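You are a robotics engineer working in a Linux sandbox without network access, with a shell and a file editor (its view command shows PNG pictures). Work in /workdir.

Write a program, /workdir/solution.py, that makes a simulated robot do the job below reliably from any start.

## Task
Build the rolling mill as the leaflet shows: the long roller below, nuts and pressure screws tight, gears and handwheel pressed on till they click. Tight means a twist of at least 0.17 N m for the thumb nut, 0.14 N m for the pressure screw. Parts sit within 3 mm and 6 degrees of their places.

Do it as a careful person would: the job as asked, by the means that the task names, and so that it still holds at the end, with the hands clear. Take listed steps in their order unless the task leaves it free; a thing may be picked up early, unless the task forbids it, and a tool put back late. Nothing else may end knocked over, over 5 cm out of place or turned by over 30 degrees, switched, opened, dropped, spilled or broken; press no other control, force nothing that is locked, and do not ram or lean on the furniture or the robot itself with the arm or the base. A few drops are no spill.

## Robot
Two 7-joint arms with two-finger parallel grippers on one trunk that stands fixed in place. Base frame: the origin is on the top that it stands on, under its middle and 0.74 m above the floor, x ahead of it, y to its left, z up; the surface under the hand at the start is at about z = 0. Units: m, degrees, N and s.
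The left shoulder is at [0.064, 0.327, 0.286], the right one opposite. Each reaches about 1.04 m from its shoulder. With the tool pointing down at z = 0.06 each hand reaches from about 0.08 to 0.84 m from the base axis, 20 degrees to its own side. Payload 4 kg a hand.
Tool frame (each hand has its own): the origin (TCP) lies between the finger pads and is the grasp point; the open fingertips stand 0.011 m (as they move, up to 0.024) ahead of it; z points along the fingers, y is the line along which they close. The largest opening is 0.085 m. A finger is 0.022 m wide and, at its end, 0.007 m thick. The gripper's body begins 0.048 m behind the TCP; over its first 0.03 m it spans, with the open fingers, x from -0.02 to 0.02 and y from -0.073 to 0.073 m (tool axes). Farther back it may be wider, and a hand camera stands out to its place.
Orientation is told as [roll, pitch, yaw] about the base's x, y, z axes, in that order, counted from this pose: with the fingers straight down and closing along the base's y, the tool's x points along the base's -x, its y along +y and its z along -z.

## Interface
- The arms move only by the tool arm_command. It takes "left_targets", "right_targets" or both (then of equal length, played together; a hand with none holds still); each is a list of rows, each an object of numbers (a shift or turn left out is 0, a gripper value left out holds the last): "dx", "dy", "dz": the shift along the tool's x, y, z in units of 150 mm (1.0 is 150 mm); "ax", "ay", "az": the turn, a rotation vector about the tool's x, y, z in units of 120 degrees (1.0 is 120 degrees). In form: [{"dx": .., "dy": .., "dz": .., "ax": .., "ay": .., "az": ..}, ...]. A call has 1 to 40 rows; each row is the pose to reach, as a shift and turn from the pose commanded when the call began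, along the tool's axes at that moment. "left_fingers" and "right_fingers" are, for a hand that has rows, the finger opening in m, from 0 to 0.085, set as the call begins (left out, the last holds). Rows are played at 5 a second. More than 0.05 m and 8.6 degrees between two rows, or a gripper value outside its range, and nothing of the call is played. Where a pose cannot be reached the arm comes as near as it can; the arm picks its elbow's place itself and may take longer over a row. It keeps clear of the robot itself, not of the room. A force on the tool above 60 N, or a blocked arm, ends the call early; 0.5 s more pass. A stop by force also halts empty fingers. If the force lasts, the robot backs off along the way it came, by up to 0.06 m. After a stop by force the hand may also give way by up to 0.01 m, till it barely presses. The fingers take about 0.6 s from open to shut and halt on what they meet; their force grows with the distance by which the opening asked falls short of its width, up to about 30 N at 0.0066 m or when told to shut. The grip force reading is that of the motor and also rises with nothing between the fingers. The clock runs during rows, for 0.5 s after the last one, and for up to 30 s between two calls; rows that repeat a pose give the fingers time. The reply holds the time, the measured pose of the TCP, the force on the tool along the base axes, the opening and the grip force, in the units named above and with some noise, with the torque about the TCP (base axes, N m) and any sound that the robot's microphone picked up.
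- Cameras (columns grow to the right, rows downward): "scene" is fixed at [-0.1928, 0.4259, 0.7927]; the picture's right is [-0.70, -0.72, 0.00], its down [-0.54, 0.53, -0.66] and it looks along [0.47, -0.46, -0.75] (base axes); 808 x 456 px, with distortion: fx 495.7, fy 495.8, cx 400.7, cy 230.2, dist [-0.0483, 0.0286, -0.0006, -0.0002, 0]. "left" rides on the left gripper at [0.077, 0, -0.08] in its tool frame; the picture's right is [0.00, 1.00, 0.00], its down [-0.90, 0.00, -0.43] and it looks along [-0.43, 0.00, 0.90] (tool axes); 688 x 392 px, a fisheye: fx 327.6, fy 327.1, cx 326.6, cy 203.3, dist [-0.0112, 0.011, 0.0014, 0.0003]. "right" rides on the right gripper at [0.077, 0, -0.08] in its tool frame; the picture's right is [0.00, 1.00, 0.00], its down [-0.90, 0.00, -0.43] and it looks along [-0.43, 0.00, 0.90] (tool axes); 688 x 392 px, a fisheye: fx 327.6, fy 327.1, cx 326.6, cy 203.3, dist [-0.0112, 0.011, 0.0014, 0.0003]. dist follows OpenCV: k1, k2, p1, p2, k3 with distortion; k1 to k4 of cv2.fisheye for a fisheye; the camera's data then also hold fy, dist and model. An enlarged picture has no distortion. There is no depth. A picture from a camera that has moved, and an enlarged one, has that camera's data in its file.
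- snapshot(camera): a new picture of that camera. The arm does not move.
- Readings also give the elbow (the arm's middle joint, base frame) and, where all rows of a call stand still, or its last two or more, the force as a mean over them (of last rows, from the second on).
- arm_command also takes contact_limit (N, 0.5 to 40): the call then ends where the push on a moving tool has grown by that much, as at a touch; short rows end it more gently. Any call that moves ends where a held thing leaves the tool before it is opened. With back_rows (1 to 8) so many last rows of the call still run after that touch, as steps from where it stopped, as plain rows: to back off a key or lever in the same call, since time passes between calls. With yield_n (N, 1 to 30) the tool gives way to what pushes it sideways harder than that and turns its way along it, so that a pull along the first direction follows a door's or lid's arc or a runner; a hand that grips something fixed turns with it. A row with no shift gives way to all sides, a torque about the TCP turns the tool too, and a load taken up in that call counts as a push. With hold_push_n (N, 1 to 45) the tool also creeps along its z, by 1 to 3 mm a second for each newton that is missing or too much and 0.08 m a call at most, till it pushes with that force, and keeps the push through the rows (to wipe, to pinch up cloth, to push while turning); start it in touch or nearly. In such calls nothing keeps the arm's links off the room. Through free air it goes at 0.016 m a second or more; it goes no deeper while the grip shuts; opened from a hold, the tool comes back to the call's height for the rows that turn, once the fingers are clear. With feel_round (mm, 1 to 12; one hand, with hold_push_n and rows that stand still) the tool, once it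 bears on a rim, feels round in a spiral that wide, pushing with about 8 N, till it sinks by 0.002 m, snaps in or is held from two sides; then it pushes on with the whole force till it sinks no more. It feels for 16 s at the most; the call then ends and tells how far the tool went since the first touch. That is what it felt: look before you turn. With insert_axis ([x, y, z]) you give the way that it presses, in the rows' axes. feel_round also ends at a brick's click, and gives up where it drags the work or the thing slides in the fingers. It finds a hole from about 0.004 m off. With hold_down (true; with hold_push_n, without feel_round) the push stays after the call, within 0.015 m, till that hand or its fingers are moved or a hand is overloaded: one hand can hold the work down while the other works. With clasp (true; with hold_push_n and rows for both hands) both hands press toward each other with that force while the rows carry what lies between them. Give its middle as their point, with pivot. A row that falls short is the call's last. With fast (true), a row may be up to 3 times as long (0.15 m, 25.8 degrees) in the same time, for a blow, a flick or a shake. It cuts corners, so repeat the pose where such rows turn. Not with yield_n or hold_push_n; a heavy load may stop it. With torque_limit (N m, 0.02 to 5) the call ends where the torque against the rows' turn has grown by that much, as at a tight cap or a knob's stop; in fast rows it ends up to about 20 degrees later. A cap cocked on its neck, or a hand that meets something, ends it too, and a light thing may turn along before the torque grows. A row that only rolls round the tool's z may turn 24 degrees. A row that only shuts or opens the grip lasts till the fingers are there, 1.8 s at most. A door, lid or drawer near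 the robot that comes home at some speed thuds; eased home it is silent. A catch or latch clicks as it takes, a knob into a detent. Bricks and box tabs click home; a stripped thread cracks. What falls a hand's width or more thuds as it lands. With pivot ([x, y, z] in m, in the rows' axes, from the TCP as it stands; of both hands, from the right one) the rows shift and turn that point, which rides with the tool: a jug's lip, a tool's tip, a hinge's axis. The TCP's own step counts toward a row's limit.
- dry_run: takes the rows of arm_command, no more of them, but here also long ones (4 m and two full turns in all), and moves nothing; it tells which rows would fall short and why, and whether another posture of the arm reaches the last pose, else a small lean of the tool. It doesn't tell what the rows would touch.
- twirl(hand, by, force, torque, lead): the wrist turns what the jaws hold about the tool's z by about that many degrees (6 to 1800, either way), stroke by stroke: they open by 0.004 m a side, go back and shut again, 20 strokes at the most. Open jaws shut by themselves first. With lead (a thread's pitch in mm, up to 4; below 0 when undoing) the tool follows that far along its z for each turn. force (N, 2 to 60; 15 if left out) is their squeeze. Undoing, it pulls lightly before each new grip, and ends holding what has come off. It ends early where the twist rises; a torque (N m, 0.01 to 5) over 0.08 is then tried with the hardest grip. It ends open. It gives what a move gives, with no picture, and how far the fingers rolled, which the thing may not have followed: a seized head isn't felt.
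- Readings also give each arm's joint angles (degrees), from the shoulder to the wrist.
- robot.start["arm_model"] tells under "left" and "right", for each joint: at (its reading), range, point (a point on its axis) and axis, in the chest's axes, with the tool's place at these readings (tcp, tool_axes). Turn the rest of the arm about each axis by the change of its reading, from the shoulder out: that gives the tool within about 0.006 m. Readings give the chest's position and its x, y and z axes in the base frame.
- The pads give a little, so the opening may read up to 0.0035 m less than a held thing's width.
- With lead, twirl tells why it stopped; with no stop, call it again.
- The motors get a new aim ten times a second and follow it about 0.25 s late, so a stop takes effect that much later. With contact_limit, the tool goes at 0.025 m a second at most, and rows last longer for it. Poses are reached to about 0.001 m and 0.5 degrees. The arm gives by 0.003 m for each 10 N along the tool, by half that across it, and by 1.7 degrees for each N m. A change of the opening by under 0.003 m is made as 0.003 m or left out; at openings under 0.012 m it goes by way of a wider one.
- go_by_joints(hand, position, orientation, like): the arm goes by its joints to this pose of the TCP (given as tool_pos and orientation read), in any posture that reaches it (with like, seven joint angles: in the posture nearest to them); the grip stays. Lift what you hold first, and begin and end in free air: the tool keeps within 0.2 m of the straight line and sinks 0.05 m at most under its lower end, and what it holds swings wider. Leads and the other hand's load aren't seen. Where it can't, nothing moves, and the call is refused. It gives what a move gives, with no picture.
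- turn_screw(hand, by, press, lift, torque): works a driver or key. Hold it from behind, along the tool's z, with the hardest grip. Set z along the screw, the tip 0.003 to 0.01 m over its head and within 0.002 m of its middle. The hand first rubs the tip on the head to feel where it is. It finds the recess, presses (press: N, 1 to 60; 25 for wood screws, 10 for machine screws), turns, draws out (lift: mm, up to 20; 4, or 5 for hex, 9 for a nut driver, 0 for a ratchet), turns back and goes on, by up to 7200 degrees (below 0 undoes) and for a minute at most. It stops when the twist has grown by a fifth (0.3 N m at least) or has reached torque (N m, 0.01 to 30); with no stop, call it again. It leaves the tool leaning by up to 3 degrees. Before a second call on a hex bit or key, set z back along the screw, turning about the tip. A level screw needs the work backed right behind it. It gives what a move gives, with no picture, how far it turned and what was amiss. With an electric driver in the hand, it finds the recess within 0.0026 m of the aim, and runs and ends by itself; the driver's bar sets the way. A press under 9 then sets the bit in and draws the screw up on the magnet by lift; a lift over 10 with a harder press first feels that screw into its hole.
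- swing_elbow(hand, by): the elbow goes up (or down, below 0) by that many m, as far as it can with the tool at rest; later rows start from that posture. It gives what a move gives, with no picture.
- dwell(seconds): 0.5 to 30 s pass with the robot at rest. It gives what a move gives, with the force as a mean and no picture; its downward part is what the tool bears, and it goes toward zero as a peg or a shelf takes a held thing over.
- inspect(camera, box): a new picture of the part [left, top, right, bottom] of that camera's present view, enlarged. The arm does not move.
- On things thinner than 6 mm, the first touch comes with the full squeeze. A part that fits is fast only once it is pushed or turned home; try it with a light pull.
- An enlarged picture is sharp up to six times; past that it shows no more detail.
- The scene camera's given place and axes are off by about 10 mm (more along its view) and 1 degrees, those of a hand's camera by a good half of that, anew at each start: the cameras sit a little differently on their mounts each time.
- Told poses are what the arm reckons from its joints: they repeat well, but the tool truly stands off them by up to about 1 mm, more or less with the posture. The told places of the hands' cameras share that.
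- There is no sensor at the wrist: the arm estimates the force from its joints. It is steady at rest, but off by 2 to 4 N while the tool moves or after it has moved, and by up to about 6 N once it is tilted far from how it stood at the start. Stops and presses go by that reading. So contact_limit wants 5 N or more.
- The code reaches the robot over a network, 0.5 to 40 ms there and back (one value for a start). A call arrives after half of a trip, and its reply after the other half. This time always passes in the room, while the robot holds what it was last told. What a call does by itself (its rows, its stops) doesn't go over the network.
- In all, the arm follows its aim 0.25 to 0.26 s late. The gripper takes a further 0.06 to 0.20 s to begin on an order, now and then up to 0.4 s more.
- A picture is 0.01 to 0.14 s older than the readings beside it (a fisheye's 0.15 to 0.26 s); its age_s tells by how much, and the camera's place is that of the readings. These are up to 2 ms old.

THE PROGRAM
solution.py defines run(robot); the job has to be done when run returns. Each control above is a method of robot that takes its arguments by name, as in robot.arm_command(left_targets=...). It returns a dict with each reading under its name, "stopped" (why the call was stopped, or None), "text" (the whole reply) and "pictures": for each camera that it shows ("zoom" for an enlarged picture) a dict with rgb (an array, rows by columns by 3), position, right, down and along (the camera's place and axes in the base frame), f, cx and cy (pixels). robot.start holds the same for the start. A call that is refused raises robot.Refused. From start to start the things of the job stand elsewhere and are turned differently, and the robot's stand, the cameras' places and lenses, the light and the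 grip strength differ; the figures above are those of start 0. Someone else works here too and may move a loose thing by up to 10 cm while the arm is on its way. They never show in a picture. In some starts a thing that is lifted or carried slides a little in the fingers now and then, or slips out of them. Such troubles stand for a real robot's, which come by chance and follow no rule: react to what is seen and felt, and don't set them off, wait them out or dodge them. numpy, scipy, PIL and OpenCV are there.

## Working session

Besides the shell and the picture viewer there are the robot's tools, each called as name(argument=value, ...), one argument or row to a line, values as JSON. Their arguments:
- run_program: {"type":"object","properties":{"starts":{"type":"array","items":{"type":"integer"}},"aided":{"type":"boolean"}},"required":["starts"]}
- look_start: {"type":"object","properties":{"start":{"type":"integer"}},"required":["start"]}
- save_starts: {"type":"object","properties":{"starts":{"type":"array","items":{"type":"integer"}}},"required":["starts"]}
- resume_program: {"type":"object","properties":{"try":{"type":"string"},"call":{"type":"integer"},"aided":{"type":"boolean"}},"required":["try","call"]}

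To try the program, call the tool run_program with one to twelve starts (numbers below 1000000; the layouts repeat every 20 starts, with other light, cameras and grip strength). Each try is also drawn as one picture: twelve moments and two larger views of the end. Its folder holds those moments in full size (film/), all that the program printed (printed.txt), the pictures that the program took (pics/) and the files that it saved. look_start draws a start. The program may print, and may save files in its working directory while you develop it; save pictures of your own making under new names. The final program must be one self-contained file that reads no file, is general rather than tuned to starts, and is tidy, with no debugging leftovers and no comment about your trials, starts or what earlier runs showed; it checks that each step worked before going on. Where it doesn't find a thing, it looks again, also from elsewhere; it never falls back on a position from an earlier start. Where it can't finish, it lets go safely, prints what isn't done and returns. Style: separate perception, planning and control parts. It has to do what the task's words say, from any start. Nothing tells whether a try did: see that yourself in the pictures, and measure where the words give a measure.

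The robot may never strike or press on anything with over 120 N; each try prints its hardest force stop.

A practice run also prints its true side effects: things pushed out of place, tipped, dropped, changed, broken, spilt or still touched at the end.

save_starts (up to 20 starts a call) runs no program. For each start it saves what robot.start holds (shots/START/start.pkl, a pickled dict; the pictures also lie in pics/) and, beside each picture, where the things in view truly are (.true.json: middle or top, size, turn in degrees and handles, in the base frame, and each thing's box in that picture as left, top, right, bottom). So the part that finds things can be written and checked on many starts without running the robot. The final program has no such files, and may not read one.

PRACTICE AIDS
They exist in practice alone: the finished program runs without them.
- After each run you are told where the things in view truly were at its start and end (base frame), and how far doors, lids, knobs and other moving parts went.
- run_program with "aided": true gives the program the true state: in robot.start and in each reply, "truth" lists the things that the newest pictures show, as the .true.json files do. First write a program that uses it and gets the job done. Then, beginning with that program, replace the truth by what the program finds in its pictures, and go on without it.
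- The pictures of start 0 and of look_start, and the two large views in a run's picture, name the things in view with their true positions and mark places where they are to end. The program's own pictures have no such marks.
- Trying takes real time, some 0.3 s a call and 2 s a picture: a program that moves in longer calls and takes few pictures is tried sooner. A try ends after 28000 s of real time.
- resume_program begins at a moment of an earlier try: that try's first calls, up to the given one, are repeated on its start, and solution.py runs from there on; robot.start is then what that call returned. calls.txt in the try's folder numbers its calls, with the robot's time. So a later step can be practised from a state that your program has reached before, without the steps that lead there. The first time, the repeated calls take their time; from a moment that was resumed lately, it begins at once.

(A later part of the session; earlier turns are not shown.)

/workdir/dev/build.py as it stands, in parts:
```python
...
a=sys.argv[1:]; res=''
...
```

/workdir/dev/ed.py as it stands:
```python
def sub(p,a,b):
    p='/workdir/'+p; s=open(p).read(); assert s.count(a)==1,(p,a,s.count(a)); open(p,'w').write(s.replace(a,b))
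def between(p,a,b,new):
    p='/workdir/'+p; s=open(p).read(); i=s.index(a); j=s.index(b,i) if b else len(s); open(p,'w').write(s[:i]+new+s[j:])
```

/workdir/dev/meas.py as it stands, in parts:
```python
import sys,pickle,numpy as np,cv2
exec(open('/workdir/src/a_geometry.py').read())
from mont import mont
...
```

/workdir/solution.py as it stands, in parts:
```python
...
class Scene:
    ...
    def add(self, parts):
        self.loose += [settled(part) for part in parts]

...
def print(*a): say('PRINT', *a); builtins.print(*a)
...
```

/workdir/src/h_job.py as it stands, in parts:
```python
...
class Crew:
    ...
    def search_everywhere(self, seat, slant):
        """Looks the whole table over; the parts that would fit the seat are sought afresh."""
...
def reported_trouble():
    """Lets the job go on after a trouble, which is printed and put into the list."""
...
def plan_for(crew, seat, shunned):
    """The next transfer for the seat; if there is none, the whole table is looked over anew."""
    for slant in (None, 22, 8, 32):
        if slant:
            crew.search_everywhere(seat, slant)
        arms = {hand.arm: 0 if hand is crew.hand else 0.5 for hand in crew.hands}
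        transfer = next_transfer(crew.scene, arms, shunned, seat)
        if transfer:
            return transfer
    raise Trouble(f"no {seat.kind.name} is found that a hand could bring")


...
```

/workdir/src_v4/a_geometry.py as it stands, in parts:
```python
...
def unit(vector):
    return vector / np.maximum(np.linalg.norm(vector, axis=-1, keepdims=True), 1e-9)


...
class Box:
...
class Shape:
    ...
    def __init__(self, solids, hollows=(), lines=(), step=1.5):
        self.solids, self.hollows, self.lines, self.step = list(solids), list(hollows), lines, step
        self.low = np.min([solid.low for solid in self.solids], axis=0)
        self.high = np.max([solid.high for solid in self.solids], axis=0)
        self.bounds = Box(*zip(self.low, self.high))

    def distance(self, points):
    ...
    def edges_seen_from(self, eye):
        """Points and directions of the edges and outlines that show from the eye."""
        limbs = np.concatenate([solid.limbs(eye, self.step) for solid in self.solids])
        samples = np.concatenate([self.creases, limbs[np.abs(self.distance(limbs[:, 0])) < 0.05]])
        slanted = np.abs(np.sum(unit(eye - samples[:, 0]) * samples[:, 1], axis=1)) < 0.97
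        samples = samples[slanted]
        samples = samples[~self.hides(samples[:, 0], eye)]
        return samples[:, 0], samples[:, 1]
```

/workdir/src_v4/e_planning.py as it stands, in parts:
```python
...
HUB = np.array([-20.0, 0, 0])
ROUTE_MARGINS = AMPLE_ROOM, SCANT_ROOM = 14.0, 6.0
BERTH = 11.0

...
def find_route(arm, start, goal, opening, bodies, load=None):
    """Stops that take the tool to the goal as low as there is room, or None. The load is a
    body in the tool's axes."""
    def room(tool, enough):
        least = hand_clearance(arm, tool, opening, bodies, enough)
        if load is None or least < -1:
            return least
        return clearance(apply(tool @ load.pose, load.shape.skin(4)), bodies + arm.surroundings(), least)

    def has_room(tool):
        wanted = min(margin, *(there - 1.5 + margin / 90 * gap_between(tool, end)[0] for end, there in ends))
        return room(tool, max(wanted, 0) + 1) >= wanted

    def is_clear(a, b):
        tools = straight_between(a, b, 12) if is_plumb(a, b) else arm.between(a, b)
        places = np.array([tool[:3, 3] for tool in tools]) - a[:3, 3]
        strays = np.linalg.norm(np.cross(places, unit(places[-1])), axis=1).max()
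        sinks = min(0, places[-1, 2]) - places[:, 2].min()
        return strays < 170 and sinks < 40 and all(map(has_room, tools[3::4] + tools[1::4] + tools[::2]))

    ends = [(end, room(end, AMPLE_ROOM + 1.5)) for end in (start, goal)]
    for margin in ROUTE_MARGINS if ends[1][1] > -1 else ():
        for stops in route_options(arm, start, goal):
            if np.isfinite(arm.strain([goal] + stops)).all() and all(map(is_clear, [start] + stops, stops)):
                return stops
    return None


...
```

```bash
cd /workdir; python - <<'E'
import sys; sys.path.insert(0,'dev')
from ed import sub
sub('src/h_job.py','''        if slant:
            crew.search_everywhere(seat, slant)
''','''        if slant:
            with reported_trouble():
                crew.search_everywhere(seat, slant)
''')
E
cat dev/build.py; python dev/build.py; python - <<'E'
import ast,re,collections
s=open('/workdir/solution.py').read(); t=ast.parse(s)
words=collections.Counter(re.findall(r'[A-Za-z_]\w*',s))
defs=set()
for n in ast.walk(t):
    if isinstance(n,(ast.FunctionDef,ast.ClassDef)): defs.add(n.name)
    if isinstance(n,ast.Name) and isinstance(n.ctx,ast.Store): defs.add(n.id)
    if isinstance(n,ast.Attribute) and isinstance(n.ctx,ast.Store): defs.add(n.attr)
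    if isinstance(n,ast.arg): defs.add(n.arg)
    if isinstance(n,ast.alias): defs.add(n.asname or n.name)
loads={n.id for n in ast.walk(t) if isinstance(n,ast.Name) and isinstance(n.ctx,ast.Load)}|{n.attr for n in ast.walk(t) if isinstance(n,ast.Attribute) and isinstance(n.ctx,ast.Load)}
print('unused',sorted(defs-loads))
for f in ast.walk(t):
    if isinstance(f,ast.FunctionDef):
        st={n.id for n in ast.walk(f) if isinstance(n,ast.Name) and isinstance(n.ctx,ast.Store)}|{a.arg for a in f.args.args}
        ld={n.id for n in ast.walk(f) if isinstance(n,ast.Name) and isinstance(n.ctx,ast.Load)}
        if st-ld-{'_','self'}: print(f.name,st-ld)
        if f.end_lineno-f.lineno>28: print('long',f.name,f.end_lineno-f.lineno)
print([ (i+1,len(l)) for i,l in enumerate(s.split('\n')) if len(l)>120], len(s.split('\n')))
print(re.findall(r'.*(?:open\(|truth|pickle|imwrite|sleep|start \d).*',s))
E
grep -n '#' solution.py | grep -v '=====' ; grep -ho 'heard: [a-z ,]*' runs/03[23]_*/log.txt | sort | uniq -c; sed -n '/^def block_shape/,/^def fingertip/p' solution.py
```

```text
"""build.py [--resume state.pkl] [extra files]: concatenates src (and extras) to solution.py"""
import sys,glob,base64,pickle
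a=sys.argv[1:]; res=''
if a and a[0]=='--resume':
    raw=open(a[1],'rb').read(); res=base64.b64encode(raw).decode(); print('resume at call',pickle.loads(raw)['n']); a=a[2:]
parts=[open(f).read() for f in sorted(glob.glob('/workdir/src/*.py'))]+([f'\nRESUME = {res!r}\n'] if a else [])+[open(f).read() for f in a]
open('/workdir/solution.py','w').write(''.join(parts))
unused ['SCANT_ROOM', '_', '__init__', 'bounds', 'run']
long leaflet_steps 32
limbs {'eye', 'step', 'self'}
[] 2209
[]
20:# Geometry
315:# Models: the shapes of the kit and of the gripper, and what the leaflet asks for
317:# The bench's axes have their origin on the table under the middle of the mill's frame;
318:# x points towards the leaflet and the shafts point along -y.
684:# Perception: fitting known shapes to the edges in a picture
936:# Perception: finding and following the loose parts
1211:# Planning: what the arms reach, and ways that touch nothing
1311:# Planning: how to take a part so that it can be put where it goes
1630:# Control: one hand
1822:# Control: looking at the bench
1941:# Control: bringing one part to its place
2121:# Control: the job
     60 heard: snap
      1 heard: thud
def block_shape(half, grooved_faces):
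    flanges = [Box((-16.8, 16.8), (side * 8.47, side * 11.4), (-half, half)) for side in BOTH]
    grooves = [Rod((-11.41, 11.41), 7.15, at=(0, face * (half + 0.1)), axis=1) for face in grooved_faces]
    lips = [((end * 7.15, -11.4, face * half), (end * 7.15, 11.4, face * half))
            for end in BOTH for face in grooved_faces]
    return Shape([centred(13, 11.4, (-half, half))] + flanges, grooves, lips, step=1.2)


def roller_shape(shaft_end):
    return Shape([Rod((-29.3, 29.3), 15), Rod((-53.2, -29.3), 6.93), Rod((29.3, JOURNAL_END), 6.93),
                  Rod((JOURNAL_END, shaft_end), 4.9)], step=2)


def bridge_shape():
    solids, hollows = [centred(14.76, HOUSING_Y - 9.84, (0, BRIDGE_THICKNESS))], []
    for y in (-HOUSING_Y, HOUSING_Y):
        solids += [Box((-32.7, 32.7), (y - 9.84, y + 9.84), (0, BRIDGE_THICKNESS)),
                   Rod((BRIDGE_THICKNESS, BOSS_TOP), 9, at=(0, y))]
        hollows += [Rod((-0.01, BOSS_TOP + 0.01), 5.25, at=(0, y))]
        hollows += [Rod((-0.01, BRIDGE_THICKNESS + 0.01), 3.47, at=(end * STUD_X, y)) for end in BOTH]
    return Shape(solids, hollows)


def nut_shape():
    return Shape([Rod((0, 5), 6.7), Rod((5, 15), 12.1, 11.65)], [Rod((-0.01, 15.01), 3.2)], step=1.2)


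def screw_shape():
    return Shape([Rod((15.1, 28), 14.8, 13.9), Rod((-10.8, 15.1), 7), Rod((-26, -10.8), 3.93),
                  Rod((-28, -26), 2, 3.93)], step=1.2)


def gear_shape():
    return Shape([Rod((-GEAR_HALF, GEAR_HALF), 15.3)], [Rod((-5.51, 5.51), 5.2)], step=1.2)


def wheel_shape():
    dishes = [Rod((face * 2, face * 6.01)[::face], 28) for face in BOTH]
    rim = [Rod((-6, -4.4), 35.9, 37.5), Rod((-4.4, 4.4), 37.5), Rod((4.4, 6), 37.5, 35.9)]
    return Shape(rim, dishes + [Rod((-6.01, 6.01), 6.25)], step=2)


def fingertip(opening):
```

```bash
cd /workdir; python - <<'E'
import sys; sys.path.insert(0,'dev')
from ed import sub
sub('src/e_planning.py','ROUTE_MARGINS = AMPLE_ROOM, SCANT_ROOM = 14.0, 6.0\n','AMPLE_ROOM, SCANT_ROOM = 14.0, 6.0\n')
sub('src/e_planning.py','for margin in ROUTE_MARGINS if ends','for margin in (AMPLE_ROOM, SCANT_ROOM) if ends')
sub('src/a_geometry.py','        self.bounds = Box(*zip(self.low, self.high))\n','')
sub('src/a_geometry.py','''        slanted = np.abs(np.sum(unit(eye - samples[:, 0]) * samples[:, 1], axis=1)) < 0.97
        samples = samples[slanted]
''','''        end_on = np.abs(np.sum(unit(eye - samples[:, 0]) * samples[:, 1], axis=1)) >= 0.97
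        samples = samples[~end_on]
''')
E
python dev/build.py; python -c "import solution"; grep -c '' solution.py; grep -n 'bounds\|ROUTE_MARGINS\|RESUME\|_spy' solution.py; md5sum solution.py; cp solution.py final_candidate_1.py; sed -n '/^class Stance:/,/^def free_spots/p' solution.py
```

```text
2207
be989ccc9a981f797cd3727117ee4dd0  solution.py
class Stance:
    """An arm's grip on a part that is in its seat, or so far out of it as the drop says."""
    arm: Arm
    seat: Seat
    pose: np.ndarray
    drop: float
    grip: Grip
    cost: float

    @property
    def tool(self):
        return self.seat.out(self.pose, self.drop) @ self.grip.pose

    @property
    def gate(self):
        """The tool's pose with the part just clear of the seat."""
        return self.seat.out(self.pose, self.seat.clear) @ self.grip.pose

    def leads_to(self, goal, bodies):
        load = self.seat.kind.at(inverse(self.grip.pose))
        return find_route(self.arm, self.gate, goal, self.grip.width, bodies, load) is not None


def drawn_off(tool, step):
    """The tool, shifted as nearly by the step as it can be without its open fingers brushing
    what is between them."""
    return moved(tool, np.linalg.norm(step) * unit(step - (step @ tool[:3, 1]) * tool[:3, 1]))


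def room_at(arm, seat, tool, drop, width, bodies, margin):
    """The least room that the hand has on its way in and out, empty and loaded; it isn't sought
    below the margin."""
    least = ENOUGH_ROOM
    for distance in np.arange(0, seat.clear - drop + 7, 7):
        empty, loaded = drawn_off(tool, distance * np.array(seat.way)), seat.out(tool, distance)
        alike = distance > 20 and gap_between(empty, loaded)[0] < 1
        for pose, opening in [(empty, width + FINGER_ROOM), (loaded, width)][:2 - alike]:
            least = hand_clearance(arm, pose, opening, bodies, least)
            if least < margin:
                return least
    return least if np.isfinite(arm.strain([empty, seat.out(loaded, 15)])).all() else -np.inf


def rough_room(tools, width, bodies):
    """For each of many poses, the room that the outer corners of the open gripper have."""
    fingers, knuckles, _ = gripper_parts(round(width + FINGER_ROOM))
    corners = np.concatenate([fingers.corners[fingers.corners[:, 2] > 0], knuckles.corners[-20:]])
    points = corners @ tools[:, :3, :3].transpose(0, 2, 1) + tools[:, None, :3, 3]
    return distances(points.reshape(-1, 3), bodies + [TABLE], ENOUGH_ROOM).reshape(len(tools), -1).min(axis=1)


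def tools_at(seat):
    """The tool's pose for each grip and each of the seat's options."""
    poses = np.array([seat.out(pose, drop) for pose, drop in seat.options])
    return poses[None] @ np.array([grip.pose for grip in grips_of(seat.kind)])[:, None]


def resemble(tools, tool, leeway=1):
    """Which of the poses are about the same as the given one."""
    return np.sum((tools - tool)[..., :3, :] ** 2 / (0.1, 0.1, 0.1, 400), axis=(-2, -1)) < leeway ** 2


class Stances:
    """The ways in which the arms can hold a part in some seats, clear of the bodies by the margin.
    A hold is an arm with a grip. What each hold costs at the least in each seat is first guessed,
    and checked closely only when that is asked for."""

    def __init__(self, arms, seats, bodies, margin, shunned):
        self.arms, self.seats, self.bodies, self.margin, self.shunned = arms, seats, bodies, margin, shunned
        self.holds, self.checked = list(itertools.product(arms, grips_of(seats[0].kind))), {}
        self.efforts, self.guesses = np.stack([self.guess(seat) for seat in seats], axis=2)
        self.least = self.guesses.min(axis=2)

    def guess(self, seat):
        """What each hold costs in each of the seat's options, without and with the want of room."""
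        arms, grips, tools = self.arms, grips_of(seat.kind), tools_at(seat)
        lean, tip_over = np.degrees(np.arccos(np.clip(-tools[..., 2, 2], -1, 1))), np.abs(tools[..., 2, 1])
        axial, widths = np.array([(grip.is_axial, grip.width) for grip in grips]).T[..., None]
        usable = (lean < STEEPEST_LEAN) & (tip_over < 0.7) & ((axial > 0) | (seat.torque == 0))
        room, efforts = np.full(lean.shape, -np.inf), np.full((len(arms), *lean.shape), np.inf)
        for some, width in ((usable & (widths == width), width) for width in np.unique(widths)):
            if some.any():
                room[some] = rough_room(tools[some], width, self.bodies)
        if np.any(room >= self.margin):
            efforts[:, room >= self.margin] = [arm.strain(tools[room >= self.margin]) for arm in arms]
        efforts += (lean / 30) ** 2 + 3 * tip_over + np.array([drop for _, drop in seat.options]) / 4
        for tool in self.shunned:
            efforts += 3 * resemble(tools, tool)
        return np.array([np.concatenate(efforts), np.concatenate(efforts + ENOUGH_ROOM - room)], np.float32)

    def check(self, cell):
        """Finds the cheapest stance for a hold and a seat; tells whether the guess was near it."""
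        if cell in self.checked:
            return True
        (arm, grip), seat = self.holds[cell[0]], self.seats[cell[1]]
        guessed, self.least[cell] = self.least[cell], np.inf
        for k in np.argsort(self.guesses[cell]):
            if self.guesses[cell][k] >= self.least[cell] - 0.1:
                break
            pose, drop = seat.options[k]
            room = room_at(arm, seat, seat.out(pose, drop) @ grip.pose, drop, grip.width, self.bodies, self.margin)
            cost = self.efforts[cell][k] + ENOUGH_ROOM - room
            if room >= self.margin and cost < self.least[cell]:
                self.checked[cell], self.least[cell] = Stance(arm, seat, pose, drop, grip, cost), cost
        return self.least[cell] < guessed + 0.3

    def rule_out(self, stance):
        """Gives up the stance, along with those that are much like it."""
        column, alike = self.seats.index(stance.seat), resemble(tools_at(stance.seat), stance.tool, 2)
        alike = np.concatenate([alike & (arm is stance.arm) for arm in self.arms])
        self.guesses[:, column][alike] = np.inf
        for hold in np.flatnonzero(alike.any(axis=1)):
            self.checked.pop((hold, column), None)
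            self.least[hold, column] = self.guesses[hold, column].min()


@dataclass(frozen=True, eq=False)
class Transfer:
    part: Body
    taking: Stance
    putting: Stance

    @property
    def cost(self):
        return self.taking.grip.cost + self.taking.cost + self.putting.cost

    @property
    def is_in_place(self):
        """Whether the part is in its guide already and only has to be fastened."""
        return self.taking.seat is self.putting.seat


def free_spots(radius, bodies, surroundings, count=4):
```

run_program(
  starts=[1060,2361,3482,4703,5124,6245,7366,8587,9608,10729],
)

```text
start 1060: the program ran to its end; ended at 2117 s after 689 calls; force stops 0; side effects: none; picture: runs/034_start1060/film.png
truly, at the start (base frame, m): short bearing block middle [0.128, 0.174, 0.007], turned -6.0 degrees; tall bearing block middle [0.231, 0.079, 0.027], turned 124.0 degrees; short bearing block middle [0.23, 0.222, 0.019], turned -90.0 degrees; short bearing block middle [0.312, 0.274, 0.019], turned 59.0 degrees; tall bearing block middle [0.353, 0.054, 0.027], turned -171.0 degrees; short bearing block middle [0.292, 0.222, 0.019], turned -90.0 degrees; long roller middle [0.38, 0.158, 0.027], turned 180.0 degrees; short roller middle [0.4, -0.254, 0.027], turned 180.0 degrees; top bridge middle [0.323, -0.248, 0.027], turned -90.0 degrees; brass gear middle [0.245, -0.224, 0.027], turned 180.0 degrees; black gear middle [0.245, -0.279, 0.027], turned 180.0 degrees; handwheel middle [0.245, -0.34, 0.05], turned 180.0 degrees; thumb nut middle [0.165, -0.1, 0.008], turned -178.0 degrees; pressure screw middle [0.121, -0.241, 0.011], turned -139.0 degrees; thumb nut middle [0.242, 0.147, 0.02], turned -123.0 degrees; pressure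 screw middle [0.198, 0.021, 0.021], turned -154.0 degrees
truly, at the end (base frame, m): short bearing block middle [0.325, -0.005, 0.053], turned 90.0 degrees; tall bearing block middle [0.325, -0.005, 0.075], turned -90.0 degrees; short bearing block middle [0.325, -0.089, 0.098], turned -90.0 degrees; short bearing block middle [0.325, -0.089, 0.053], turned -91.0 degrees; tall bearing block middle [0.325, -0.089, 0.075], turned -90.0 degrees; short bearing block middle [0.325, -0.005, 0.098], turned 90.0 degrees; long roller middle [0.325, -0.06, 0.06], turned 180.0 degrees; short roller middle [0.325, -0.052, 0.09], turned 180.0 degrees; top bridge middle [0.325, -0.047, 0.115], turned -90.0 degrees; brass gear middle [0.325, -0.107, 0.06], turned 1.0 degrees; black gear middle [0.325, -0.107, 0.09], turned 1.0 degrees; handwheel middle [0.325, -0.121, 0.06], turned 2.0 degrees; thumb nut middle [0.302, -0.005, 0.126], turned 169.0 degrees; pressure screw middle [0.325, -0.089, 0.133], turned 56.0 degrees; thumb nut middle [0.348, -0.089, 0.126], turned 53.0 degrees; pressure screw middle [0.325, -0.005, 0.133], turned -42.0 degrees
The rolling mill is built.

start 2361: the program ran to its end; ended at 2307 s after 770 calls; force stops 0; side effects: none; picture: runs/034_start2361/film.png
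truly, at the start (base frame, m): short bearing block middle [0.232, -0.033, 0.019], turned 51.0 degrees; tall bearing block middle [0.122, 0.023, 0.015], turned 90.0 degrees; short bearing block middle [0.23, 0.172, 0.019], turned -90.0 degrees; short bearing block middle [0.306, 0.246, 0.013], turned 114.0 degrees; tall bearing block middle [0.32, 0.121, 0.027], turned -99.0 degrees; short bearing block middle [0.292, 0.172, 0.019], turned -90.0 degrees; long roller middle [0.38, 0.108, 0.027], turned 180.0 degrees; short roller middle [0.4, -0.304, 0.027], turned 180.0 degrees; top bridge middle [0.323, -0.298, 0.027], turned -90.0 degrees; brass gear middle [0.245, -0.274, 0.027], turned 180.0 degrees; black gear middle [0.245, -0.329, 0.027], turned 180.0 degrees; handwheel middle [0.245, -0.39, 0.05], turned 180.0 degrees; thumb nut middle [0.232, -0.177, 0.02], turned -167.0 degrees; pressure screw middle [0.19, -0.304, 0.02], turned 178.0 degrees; thumb nut middle [0.157, -0.214, 0.008], turned -7.0 degrees; pressure screw middle [0.128, 0.107, 0.01], turned 89.0 degrees
truly, at the end (base frame, m): short bearing block middle [0.325, -0.139, 0.053], turned -90.0 degrees; tall bearing block middle [0.325, -0.055, 0.075], turned 90.0 degrees; short bearing block middle [0.325, -0.055, 0.098], turned 90.0 degrees; short bearing block middle [0.325, -0.055, 0.053], turned -90.0 degrees; tall bearing block middle [0.325, -0.139, 0.075], turned -90.0 degrees; short bearing block middle [0.325, -0.139, 0.098], turned -90.0 degrees; long roller middle [0.325, -0.11, 0.06], turned 180.0 degrees; short roller middle [0.325, -0.102, 0.09], turned 180.0 degrees; top bridge middle [0.325, -0.097, 0.115], turned -90.0 degrees; brass gear middle [0.325, -0.157, 0.06],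 turned 8.0 degrees; black gear middle [0.325, -0.157, 0.09], turned -180.0 degrees; handwheel middle [0.325, -0.171, 0.06], turned 180.0 degrees; thumb nut middle [0.348, -0.139, 0.126], turned -66.0 degrees; pressure screw middle [0.325, -0.139, 0.133], turned 92.0 degrees; thumb nut middle [0.302, -0.055, 0.126], turned 171.0 degrees; pressure screw middle [0.325, -0.055, 0.133], turned -140.0 degrees
Trouble: the part has slipped from the fingers.
Trouble: the part has slipped from the fingers.
Trouble: the part has slipped from the fingers.
The rolling mill is built.

start 3482: the program ran to its end; ended at 2378 s after 792 calls; force stops 0; side effects: none; picture: runs/034_start3482/film.png
truly, at the start (base frame, m): short bearing block middle [0.191, 0.089, 0.019], turned 38.0 degrees; tall bearing block middle [0.217, -0.047, 0.027], turned -83.0 degrees; short bearing block middle [0.23, 0.222, 0.019], turned -90.0 degrees; short bearing block middle [0.177, 0.26, 0.013], turned -151.0 degrees; tall bearing block middle [0.295, 0.099, 0.027], turned -78.0 degrees; short bearing block middle [0.292, 0.222, 0.019], turned -90.0 degrees; long roller middle [0.38, 0.158, 0.027], turned 180.0 degrees; short roller middle [0.4, -0.254, 0.027], turned 180.0 degrees; top bridge middle [0.323, -0.248, 0.027], turned -90.0 degrees; brass gear middle [0.245, -0.224, 0.027], turned 180.0 degrees; black gear middle [0.245, -0.279, 0.027], turned 180.0 degrees; handwheel middle [0.245, -0.34, 0.05], turned 180.0 degrees; thumb nut middle [0.182, 0.0, 0.012], turned -29.0 degrees; pressure screw middle [0.115, -0.196, 0.011], turned 171.0 degrees; thumb nut middle [0.177, -0.17, 0.009], turned 16.0 degrees; pressure screw middle [0.151, -0.117, 0.011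], turned -136.0 degrees
truly, at the end (base frame, m): short bearing block middle [0.325, -0.089, 0.053], turned -90.0 degrees; tall bearing block middle [0.325, -0.004, 0.075], turned -90.0 degrees; short bearing block middle [0.325, -0.004, 0.098], turned 90.0 degrees; short bearing block middle [0.325, -0.004, 0.053], turned -90.0 degrees; tall bearing block middle [0.325, -0.088, 0.075], turned -90.0 degrees; short bearing block middle [0.325, -0.088, 0.098], turned 90.0 degrees; long roller middle [0.325, -0.06, 0.06], turned -180.0 degrees; short roller middle [0.325, -0.052, 0.09], turned 180.0 degrees; top bridge middle [0.325, -0.047, 0.115], turned -90.0 degrees; brass gear middle [0.325, -0.106, 0.06], turned 3.0 degrees; black gear middle [0.325, -0.107, 0.09], turned 2.0 degrees; handwheel middle [0.325, -0.121, 0.06], turned 7.0 degrees; thumb nut middle [0.302, -0.005, 0.126], turned 125.0 degrees; pressure screw middle [0.325, -0.005, 0.133], turned 75.0 degrees; thumb nut middle [0.348, -0.089, 0.126], turned 119.0 degrees; pressure screw middle [0.325, -0.089, 0.133], turned -16.0 degrees
The rolling mill is built.

start 4703: the program ran to its end; ended at 2269 s after 750 calls; force stops 0; side effects: none; picture: runs/034_start4703/film.png
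truly, at the start (base frame, m): short bearing block middle [0.222, 0.166, 0.019], turned 90.0 degrees; tall bearing block middle [0.161, 0.192, 0.015], turned 34.0 degrees; short bearing block middle [0.23, 0.272, 0.019], turned -90.0 degrees; short bearing block middle [0.295, 0.11, 0.019], turned 41.0 degrees; tall bearing block middle [0.282, 0.161, 0.027], turned 108.0 degrees; short bearing block middle [0.292, 0.272, 0.019], turned -90.0 degrees; long roller middle [0.38, 0.208, 0.027], turned 180.0 degrees; short roller middle [0.4, -0.204, 0.027], turned 180.0 degrees; top bridge middle [0.323, -0.198, 0.027], turned -90.0 degrees; brass gear middle [0.245, -0.174, 0.027], turned 180.0 degrees; black gear middle [0.245, -0.229, 0.027], turned 180.0 degrees; handwheel middle [0.245, -0.29, 0.05], turned 180.0 degrees; thumb nut middle [0.176, 0.091, 0.008], turned 41.0 degrees; pressure screw middle [0.153, 0.007, 0.01], turned -46.0 degrees; thumb nut middle [0.123, -0.145, 0.008], turned 7.0 degrees; pressure screw middle [0.14, -0.163, 0.011], turned -22.0 degrees
truly, at the end (base frame, m): short bearing block middle [0.324, 0.046, 0.053], turned 90.0 degrees; tall bearing block middle [0.324, 0.046, 0.075], turned -90.0 degrees; short bearing block middle [0.324, 0.046, 0.098], turned 90.0 degrees; short bearing block middle [0.324, -0.039, 0.053], turned 90.0 degrees; tall bearing block middle [0.324, -0.039, 0.075], turned -90.0 degrees; short bearing block middle [0.324, -0.039, 0.098], turned 90.0 degrees; long roller middle [0.324, -0.01, 0.06], turned 180.0 degrees; short roller middle [0.324, -0.002, 0.09], turned 180.0 degrees; top bridge middle [0.325, 0.003, 0.115], turned -90.0 degrees; brass gear middle [0.325, -0.056, 0.06], turned -180.0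 degrees; black gear middle [0.324, -0.056, 0.09], turned 175.0 degrees; handwheel middle [0.325, -0.071, 0.06], turned -180.0 degrees; thumb nut middle [0.348, -0.039, 0.126], turned 15.0 degrees; pressure screw middle [0.325, 0.045, 0.133], turned -6.0 degrees; thumb nut middle [0.301, 0.045, 0.126], turned -3.0 degrees; pressure screw middle [0.325, -0.039, 0.133], turned -82.0 degrees
Trouble: the short bearing block is not between the fingers.
Trouble: the part has slipped from the fingers.
Trouble: the part has slipped from the fingers.
The rolling mill is built.

start 5124: the program ran to its end; ended at 2215 s after 723 calls; force stops 0; side effects: none; picture: runs/034_start5124/film.png
truly, at the start (base frame, m): short bearing block middle [0.231, -0.032, 0.019], turned -156.0 degrees; tall bearing block middle [0.157, 0.283, 0.011], turned 138.0 degrees; short bearing block middle [0.23, 0.322, 0.019], turned -90.0 degrees; short bearing block middle [0.28, 0.194, 0.019], turned -105.0 degrees; tall bearing block middle [0.388, 0.148, 0.027], turned 65.0 degrees; short bearing block middle [0.292, 0.322, 0.019], turned -90.0 degrees; long roller middle [0.38, 0.258, 0.027], turned 180.0 degrees; short roller middle [0.4, -0.154, 0.027], turned 180.0 degrees; top bridge middle [0.323, -0.148, 0.027], turned -90.0 degrees; brass gear middle [0.245, -0.124, 0.027], turned 180.0 degrees; black gear middle [0.245, -0.179, 0.027], turned 180.0 degrees; handwheel middle [0.245, -0.24, 0.05], turned 180.0 degrees; thumb nut middle [0.22, -0.087, 0.02], turned 75.0 degrees; pressure screw middle [0.156, 0.186, 0.01], turned 156.0 degrees; thumb nut middle [0.146, -0.158, 0.008], turned -85.0 degrees; pressure screw middle [0.142, -0.084, 0.011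], turned 144.0 degrees
truly, at the end (base frame, m): short bearing block middle [0.325, 0.095, 0.053], turned -90.0 degrees; tall bearing block middle [0.325, 0.095, 0.075], turned 90.0 degrees; short bearing block middle [0.325, 0.095, 0.098], turned 90.0 degrees; short bearing block middle [0.326, 0.011, 0.053], turned -90.0 degrees; tall bearing block middle [0.325, 0.011, 0.075], turned 90.0 degrees; short bearing block middle [0.325, 0.011, 0.098], turned 90.0 degrees; long roller middle [0.326, 0.04, 0.06], turned 180.0 degrees; short roller middle [0.325, 0.048, 0.09], turned 180.0 degrees; top bridge middle [0.325, 0.054, 0.115], turned 90.0 degrees; brass gear middle [0.326, -0.006, 0.06], turned 175.0 degrees; black gear middle [0.325, -0.006, 0.09], turned 0.0 degrees; handwheel middle [0.326, -0.021, 0.06], turned -180.0 degrees; thumb nut middle [0.348, 0.011, 0.126], turned 118.0 degrees; pressure screw middle [0.325, 0.012, 0.133], turned 150.0 degrees; thumb nut middle [0.302, 0.095, 0.126], turned -77.0 degrees; pressure screw middle [0.326, 0.096, 0.133], turned -68.0 degrees
The rolling mill is built.

start 6245: the program ran to its end; ended at 2312 s after 738 calls; force stops 0; side effects: none; picture: runs/034_start6245/film.png
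truly, at the start (base frame, m): short bearing block middle [0.117, 0.042, 0.007], turned -109.0 degrees; tall bearing block middle [0.231, 0.006, 0.027], turned -93.0 degrees; short bearing block middle [0.23, 0.172, 0.019], turned -90.0 degrees; short bearing block middle [0.372, 0.223, 0.019], turned 83.0 degrees; tall bearing block middle [0.428, 0.206, 0.027], turned 17.0 degrees; short bearing block middle [0.292, 0.172, 0.019], turned -90.0 degrees; long roller middle [0.38, 0.108, 0.027], turned 180.0 degrees; short roller middle [0.4, -0.304, 0.027], turned 180.0 degrees; top bridge middle [0.323, -0.298, 0.027], turned -90.0 degrees; brass gear middle [0.245, -0.274, 0.027], turned 180.0 degrees; black gear middle [0.245, -0.329, 0.027], turned 180.0 degrees; handwheel middle [0.245, -0.39, 0.05], turned -180.0 degrees; thumb nut middle [0.169, -0.059, 0.008], turned 53.0 degrees; pressure screw middle [0.148, -0.346, 0.011], turned 81.0 degrees; thumb nut middle [0.166, -0.256, 0.008], turned -74.0 degrees; pressure screw middle [0.195, -0.116, 0.02], turned -165.0 degrees
truly, at the end (base frame, m): short bearing block middle [0.325, -0.054, 0.053], turned -90.0 degrees; tall bearing block middle [0.325, -0.139, 0.075], turned 90.0 degrees; short bearing block middle [0.325, -0.139, 0.098], turned -90.0 degrees; short bearing block middle [0.325, -0.139, 0.053], turned 90.0 degrees; tall bearing block middle [0.325, -0.054, 0.075], turned -90.0 degrees; short bearing block middle [0.325, -0.054, 0.098], turned -90.0 degrees; long roller middle [0.325, -0.11, 0.06], turned 180.0 degrees; short roller middle [0.325, -0.102, 0.09], turned 180.0 degrees; top bridge middle [0.326, -0.097, 0.115], turned -90.0 degrees; brass gear middle [0.325, -0.156, 0.06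], turned 1.0 degrees; black gear middle [0.325, -0.157, 0.09], turned 1.0 degrees; handwheel middle [0.325, -0.171, 0.06], turned 179.0 degrees; thumb nut middle [0.348, -0.139, 0.126], turned -166.0 degrees; pressure screw middle [0.326, -0.055, 0.133], turned -168.0 degrees; thumb nut middle [0.302, -0.055, 0.126], turned -75.0 degrees; pressure screw middle [0.326, -0.139, 0.133], turned -20.0 degrees
The rolling mill is built.

start 7366: the program ran to its end; ended at 2148 s after 696 calls; force stops 0; side effects: none; picture: runs/034_start7366/film.png
truly, at the start (base frame, m): short bearing block middle [0.195, 0.095, 0.019], turned -178.0 degrees; tall bearing block middle [0.219, -0.092, 0.027], turned -81.0 degrees; short bearing block middle [0.23, 0.272, 0.019], turned -90.0 degrees; short bearing block middle [0.298, 0.328, 0.019], turned 11.0 degrees; tall bearing block middle [0.267, 0.097, 0.027], turned 28.0 degrees; short bearing block middle [0.292, 0.272, 0.019], turned -90.0 degrees; long roller middle [0.38, 0.208, 0.027], turned 180.0 degrees; short roller middle [0.4, -0.204, 0.027], turned 180.0 degrees; top bridge middle [0.323, -0.198, 0.027], turned -90.0 degrees; brass gear middle [0.245, -0.174, 0.027], turned 180.0 degrees; black gear middle [0.245, -0.229, 0.027], turned 180.0 degrees; handwheel middle [0.245, -0.29, 0.05], turned 180.0 degrees; thumb nut middle [0.119, 0.181, 0.008], turned 113.0 degrees; pressure screw middle [0.141, -0.232, 0.011], turned 28.0 degrees; thumb nut middle [0.163, -0.057, 0.008], turned -16.0 degrees; pressure screw middle [0.158, 0.044, 0.011], turned 23.0 degrees
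truly, at the end (base frame, m): short bearing block middle [0.325, 0.046, 0.053], turned 90.0 degrees; short bearing block middle [0.325, 0.046, 0.098], turned 90.0 degrees; short bearing block middle [0.325, -0.039, 0.053], turned 90.0 degrees; tall bearing block middle [0.324, -0.039, 0.075], turned 90.0 degrees; short bearing block middle [0.325, -0.039, 0.098], turned 90.0 degrees; long roller middle [0.325, -0.01, 0.06], turned 0.0 degrees; short roller middle [0.324, -0.002, 0.09], turned 180.0 degrees; top bridge middle [0.325, 0.003, 0.115], turned -90.0 degrees; brass gear middle [0.325, -0.056, 0.06], turned 178.0 degrees; black gear middle [0.324, -0.056, 0.09], turned 10.0 degrees; handwheel middle [0.325, -0.071, 0.06], turned -180.0 degrees; thumb nut middle [0.348, -0.039, 0.126], turned -106.0 degrees; pressure screw middle [0.325, 0.045, 0.133], turned -149.0 degrees; thumb nut middle [0.302, 0.045, 0.126], turned 115.0 degrees; pressure screw middle [0.325, -0.039, 0.133], turned 57.0 degrees
The rolling mill is built.

start 8587: the program ran to its end; ended at 2251 s after 717 calls; force stops 0; side effects: none; picture: runs/034_start8587/film.png
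truly, at the start (base frame, m): short bearing block middle [0.224, 0.158, 0.019], turned 165.0 degrees; tall bearing block middle [0.164, 0.239, 0.015], turned -142.0 degrees; short bearing block middle [0.23, 0.272, 0.019], turned -90.0 degrees; short bearing block middle [0.27, 0.097, 0.019], turned 16.0 degrees; tall bearing block middle [0.179, 0.323, 0.022], turned -41.0 degrees; short bearing block middle [0.292, 0.272, 0.019], turned -90.0 degrees; long roller middle [0.38, 0.208, 0.027], turned 180.0 degrees; short roller middle [0.4, -0.204, 0.027], turned 180.0 degrees; top bridge middle [0.323, -0.198, 0.027], turned -90.0 degrees; brass gear middle [0.245, -0.174, 0.027], turned 180.0 degrees; black gear middle [0.245, -0.229, 0.027], turned 180.0 degrees; handwheel middle [0.245, -0.29, 0.05], turned 180.0 degrees; thumb nut middle [0.138, -0.191, 0.008], turned -112.0 degrees; pressure screw middle [0.154, -0.095, 0.011], turned -93.0 degrees; thumb nut middle [0.242, 0.027, 0.02], turned 10.0 degrees; pressure screw middle [0.161, -0.248, 0.011], turned -108.0 degrees
truly, at the end (base frame, m): short bearing block middle [0.325, -0.039, 0.053], turned -90.0 degrees; tall bearing block middle [0.325, -0.039, 0.075], turned 90.0 degrees; short bearing block middle [0.325, 0.045, 0.098], turned 90.0 degrees; short bearing block middle [0.325, 0.045, 0.053], turned -90.0 degrees; tall bearing block middle [0.325, 0.045, 0.075], turned -90.0 degrees; short bearing block middle [0.325, -0.039, 0.098], turned 89.0 degrees; long roller middle [0.325, -0.01, 0.06], turned 180.0 degrees; short roller middle [0.325, -0.002, 0.09], turned 180.0 degrees; top bridge middle [0.325, 0.002, 0.115], turned -90.0 degrees; brass gear middle [0.325, -0.057, 0.06],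 turned 5.0 degrees; black gear middle [0.325, -0.057, 0.09], turned 2.0 degrees; handwheel middle [0.325, -0.071, 0.06], turned 180.0 degrees; thumb nut middle [0.348, -0.039, 0.126], turned 42.0 degrees; pressure screw middle [0.325, -0.04, 0.133], turned -31.0 degrees; thumb nut middle [0.302, 0.045, 0.126], turned 174.0 degrees; pressure screw middle [0.325, 0.044, 0.133], turned 89.0 degrees
The rolling mill is built.

start 9608: the program ran to its end; ended at 2332 s after 771 calls; force stops 0; side effects: none; picture: runs/034_start9608/film.png
truly, at the start (base frame, m): short bearing block middle [0.198, 0.038, 0.019], turned -26.0 degrees; tall bearing block middle [0.2, -0.037, 0.027], turned -132.0 degrees; short bearing block middle [0.23, 0.172, 0.019], turned -90.0 degrees; short bearing block middle [0.291, 0.228, 0.019], turned -127.0 degrees; tall bearing block middle [0.368, 0.225, 0.027], turned 72.0 degrees; short bearing block middle [0.292, 0.172, 0.019], turned -90.0 degrees; long roller middle [0.38, 0.108, 0.027], turned 180.0 degrees; short roller middle [0.4, -0.304, 0.027], turned 180.0 degrees; top bridge middle [0.323, -0.298, 0.027], turned -90.0 degrees; brass gear middle [0.245, -0.274, 0.027], turned 180.0 degrees; black gear middle [0.245, -0.329, 0.027], turned 180.0 degrees; handwheel middle [0.245, -0.39, 0.05], turned 180.0 degrees; thumb nut middle [0.129, 0.027, 0.008], turned 18.0 degrees; pressure screw middle [0.15, 0.128, 0.011], turned -24.0 degrees; thumb nut middle [0.155, -0.328, 0.008], turned -91.0 degrees; pressure screw middle [0.257, -0.19, 0.023], turned 12.0 degrees
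truly, at the end (base frame, m): short bearing block middle [0.325, -0.138, 0.053], turned -90.0 degrees; tall bearing block middle [0.325, -0.054, 0.075], turned 90.0 degrees; short bearing block middle [0.325, -0.054, 0.098], turned 90.0 degrees; short bearing block middle [0.325, -0.054, 0.053], turned -90.0 degrees; tall bearing block middle [0.325, -0.138, 0.075], turned 90.0 degrees; short bearing block middle [0.325, -0.139, 0.098], turned -90.0 degrees; long roller middle [0.325, -0.11, 0.06], turned 180.0 degrees; short roller middle [0.325, -0.102, 0.09], turned 180.0 degrees; top bridge middle [0.325, -0.097, 0.115], turned -90.0 degrees; brass gear middle [0.325, -0.156, 0.06], turned 173.0 degrees; black gear middle [0.325, -0.156, 0.09], turned 4.0 degrees; handwheel middle [0.325, -0.171, 0.06], turned 180.0 degrees; thumb nut middle [0.302, -0.055, 0.126], turned 169.0 degrees; pressure screw middle [0.325, -0.139, 0.133], turned -160.0 degrees; thumb nut middle [0.348, -0.139, 0.126], turned 10.0 degrees; pressure screw middle [0.325, -0.055, 0.133], turned 39.0 degrees
Trouble: the pressure screw does not lie as it did.
The rolling mill is built.

start 10729: the program ran to its end; ended at 2491 s after 793 calls; force stops 0; side effects: none; picture: runs/034_start10729/film.png
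truly, at the start (base frame, m): short bearing block middle [0.126, 0.096, 0.014], turned -58.0 degrees; tall bearing block middle [0.071, 0.08, 0.015], turned 81.0 degrees; short bearing block middle [0.18, 0.222, 0.019], turned -90.0 degrees; short bearing block middle [0.295, 0.291, 0.015], turned 52.0 degrees; tall bearing block middle [0.234, 0.051, 0.027], turned 146.0 degrees; short bearing block middle [0.242, 0.222, 0.019], turned -90.0 degrees; long roller middle [0.33, 0.158, 0.027], turned 180.0 degrees; short roller middle [0.35, -0.254, 0.027], turned 180.0 degrees; top bridge middle [0.273, -0.248, 0.027], turned -90.0 degrees; brass gear middle [0.195, -0.224, 0.027], turned 180.0 degrees; black gear middle [0.195, -0.279, 0.027], turned 180.0 degrees; handwheel middle [0.195, -0.34, 0.05], turned 180.0 degrees; thumb nut middle [0.11, -0.241, 0.008], turned 69.0 degrees; pressure screw middle [0.122, -0.199, 0.017], turned -161.0 degrees; thumb nut middle [0.196, -0.151, 0.02], turned 15.0 degrees; pressure screw middle [0.165, 0.024, 0.023], turned 143.0 degrees
truly, at the end (base frame, m): short bearing block middle [0.275, -0.005, 0.053], turned -90.0 degrees; tall bearing block middle [0.275, -0.005, 0.075], turned -90.0 degrees; short bearing block middle [0.275, -0.089, 0.098], turned 90.0 degrees; short bearing block middle [0.275, -0.089, 0.053], turned -90.0 degrees; tall bearing block middle [0.275, -0.089, 0.075], turned -90.0 degrees; short bearing block middle [0.275, -0.005, 0.098], turned 90.0 degrees; long roller middle [0.275, -0.06, 0.06], turned 180.0 degrees; short roller middle [0.275, -0.052, 0.09], turned 180.0 degrees; top bridge middle [0.275, -0.047, 0.115], turned -90.0 degrees; brass gear middle [0.275, -0.106, 0.06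], turned 178.0 degrees; black gear middle [0.275, -0.107, 0.09], turned 180.0 degrees; handwheel middle [0.275, -0.121, 0.06], turned 180.0 degrees; thumb nut middle [0.252, -0.005, 0.126], turned -53.0 degrees; pressure screw middle [0.275, -0.089, 0.133], turned 38.0 degrees; thumb nut middle [0.298, -0.089, 0.126], turned -171.0 degrees; pressure screw middle [0.275, -0.005, 0.133], turned 1.0 degrees
Trouble: the pressure screw does not lie as it did.
The rolling mill is built.
```

```bash
cd /workdir/runs/034_start7366; ls film; ls pics | wc -l; ls pics/*.png | sort -V | tail -8; tail -3 calls.txt; python - <<'E'
import glob,cv2,numpy as np
fs=sorted(glob.glob('pics/*_zoom.png'),key=lambda f:int(f.split('/')[-1].split('_')[0]))
print(len(fs))
ims=[cv2.putText(cv2.resize(cv2.imread(f),(160,120)),str(i),(2,14),0,.5,(0,255,255),1) for i,f in enumerate(fs)][35:]
while len(ims)%10: ims.append(ims[0]*0)
cv2.imwrite('/tmp/m.png',np.vstack([np.hstack(ims[i:i+10]) for i in range(0,len(ims),10)]))
E
```

```text
00_0s.png
01_46s.png
02_104s.png
03_164s.png
04_274s.png
05_400s.png
06_622s.png
07_956s.png
08_1200s.png
09_1443s.png
10_1874s.png
11_2148s.png
296
pics/698_zoom.png
pics/702_zoom.png
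pics/709_zoom.png
pics/712_zoom.png
pics/727_zoom.png
pics/731_zoom.png
pics/740_zoom.png
pics/743_zoom.png
694 2137.9 s arm_command
695 2142.0 s go_by_joints
696 2147.8 s go_by_joints
145
```

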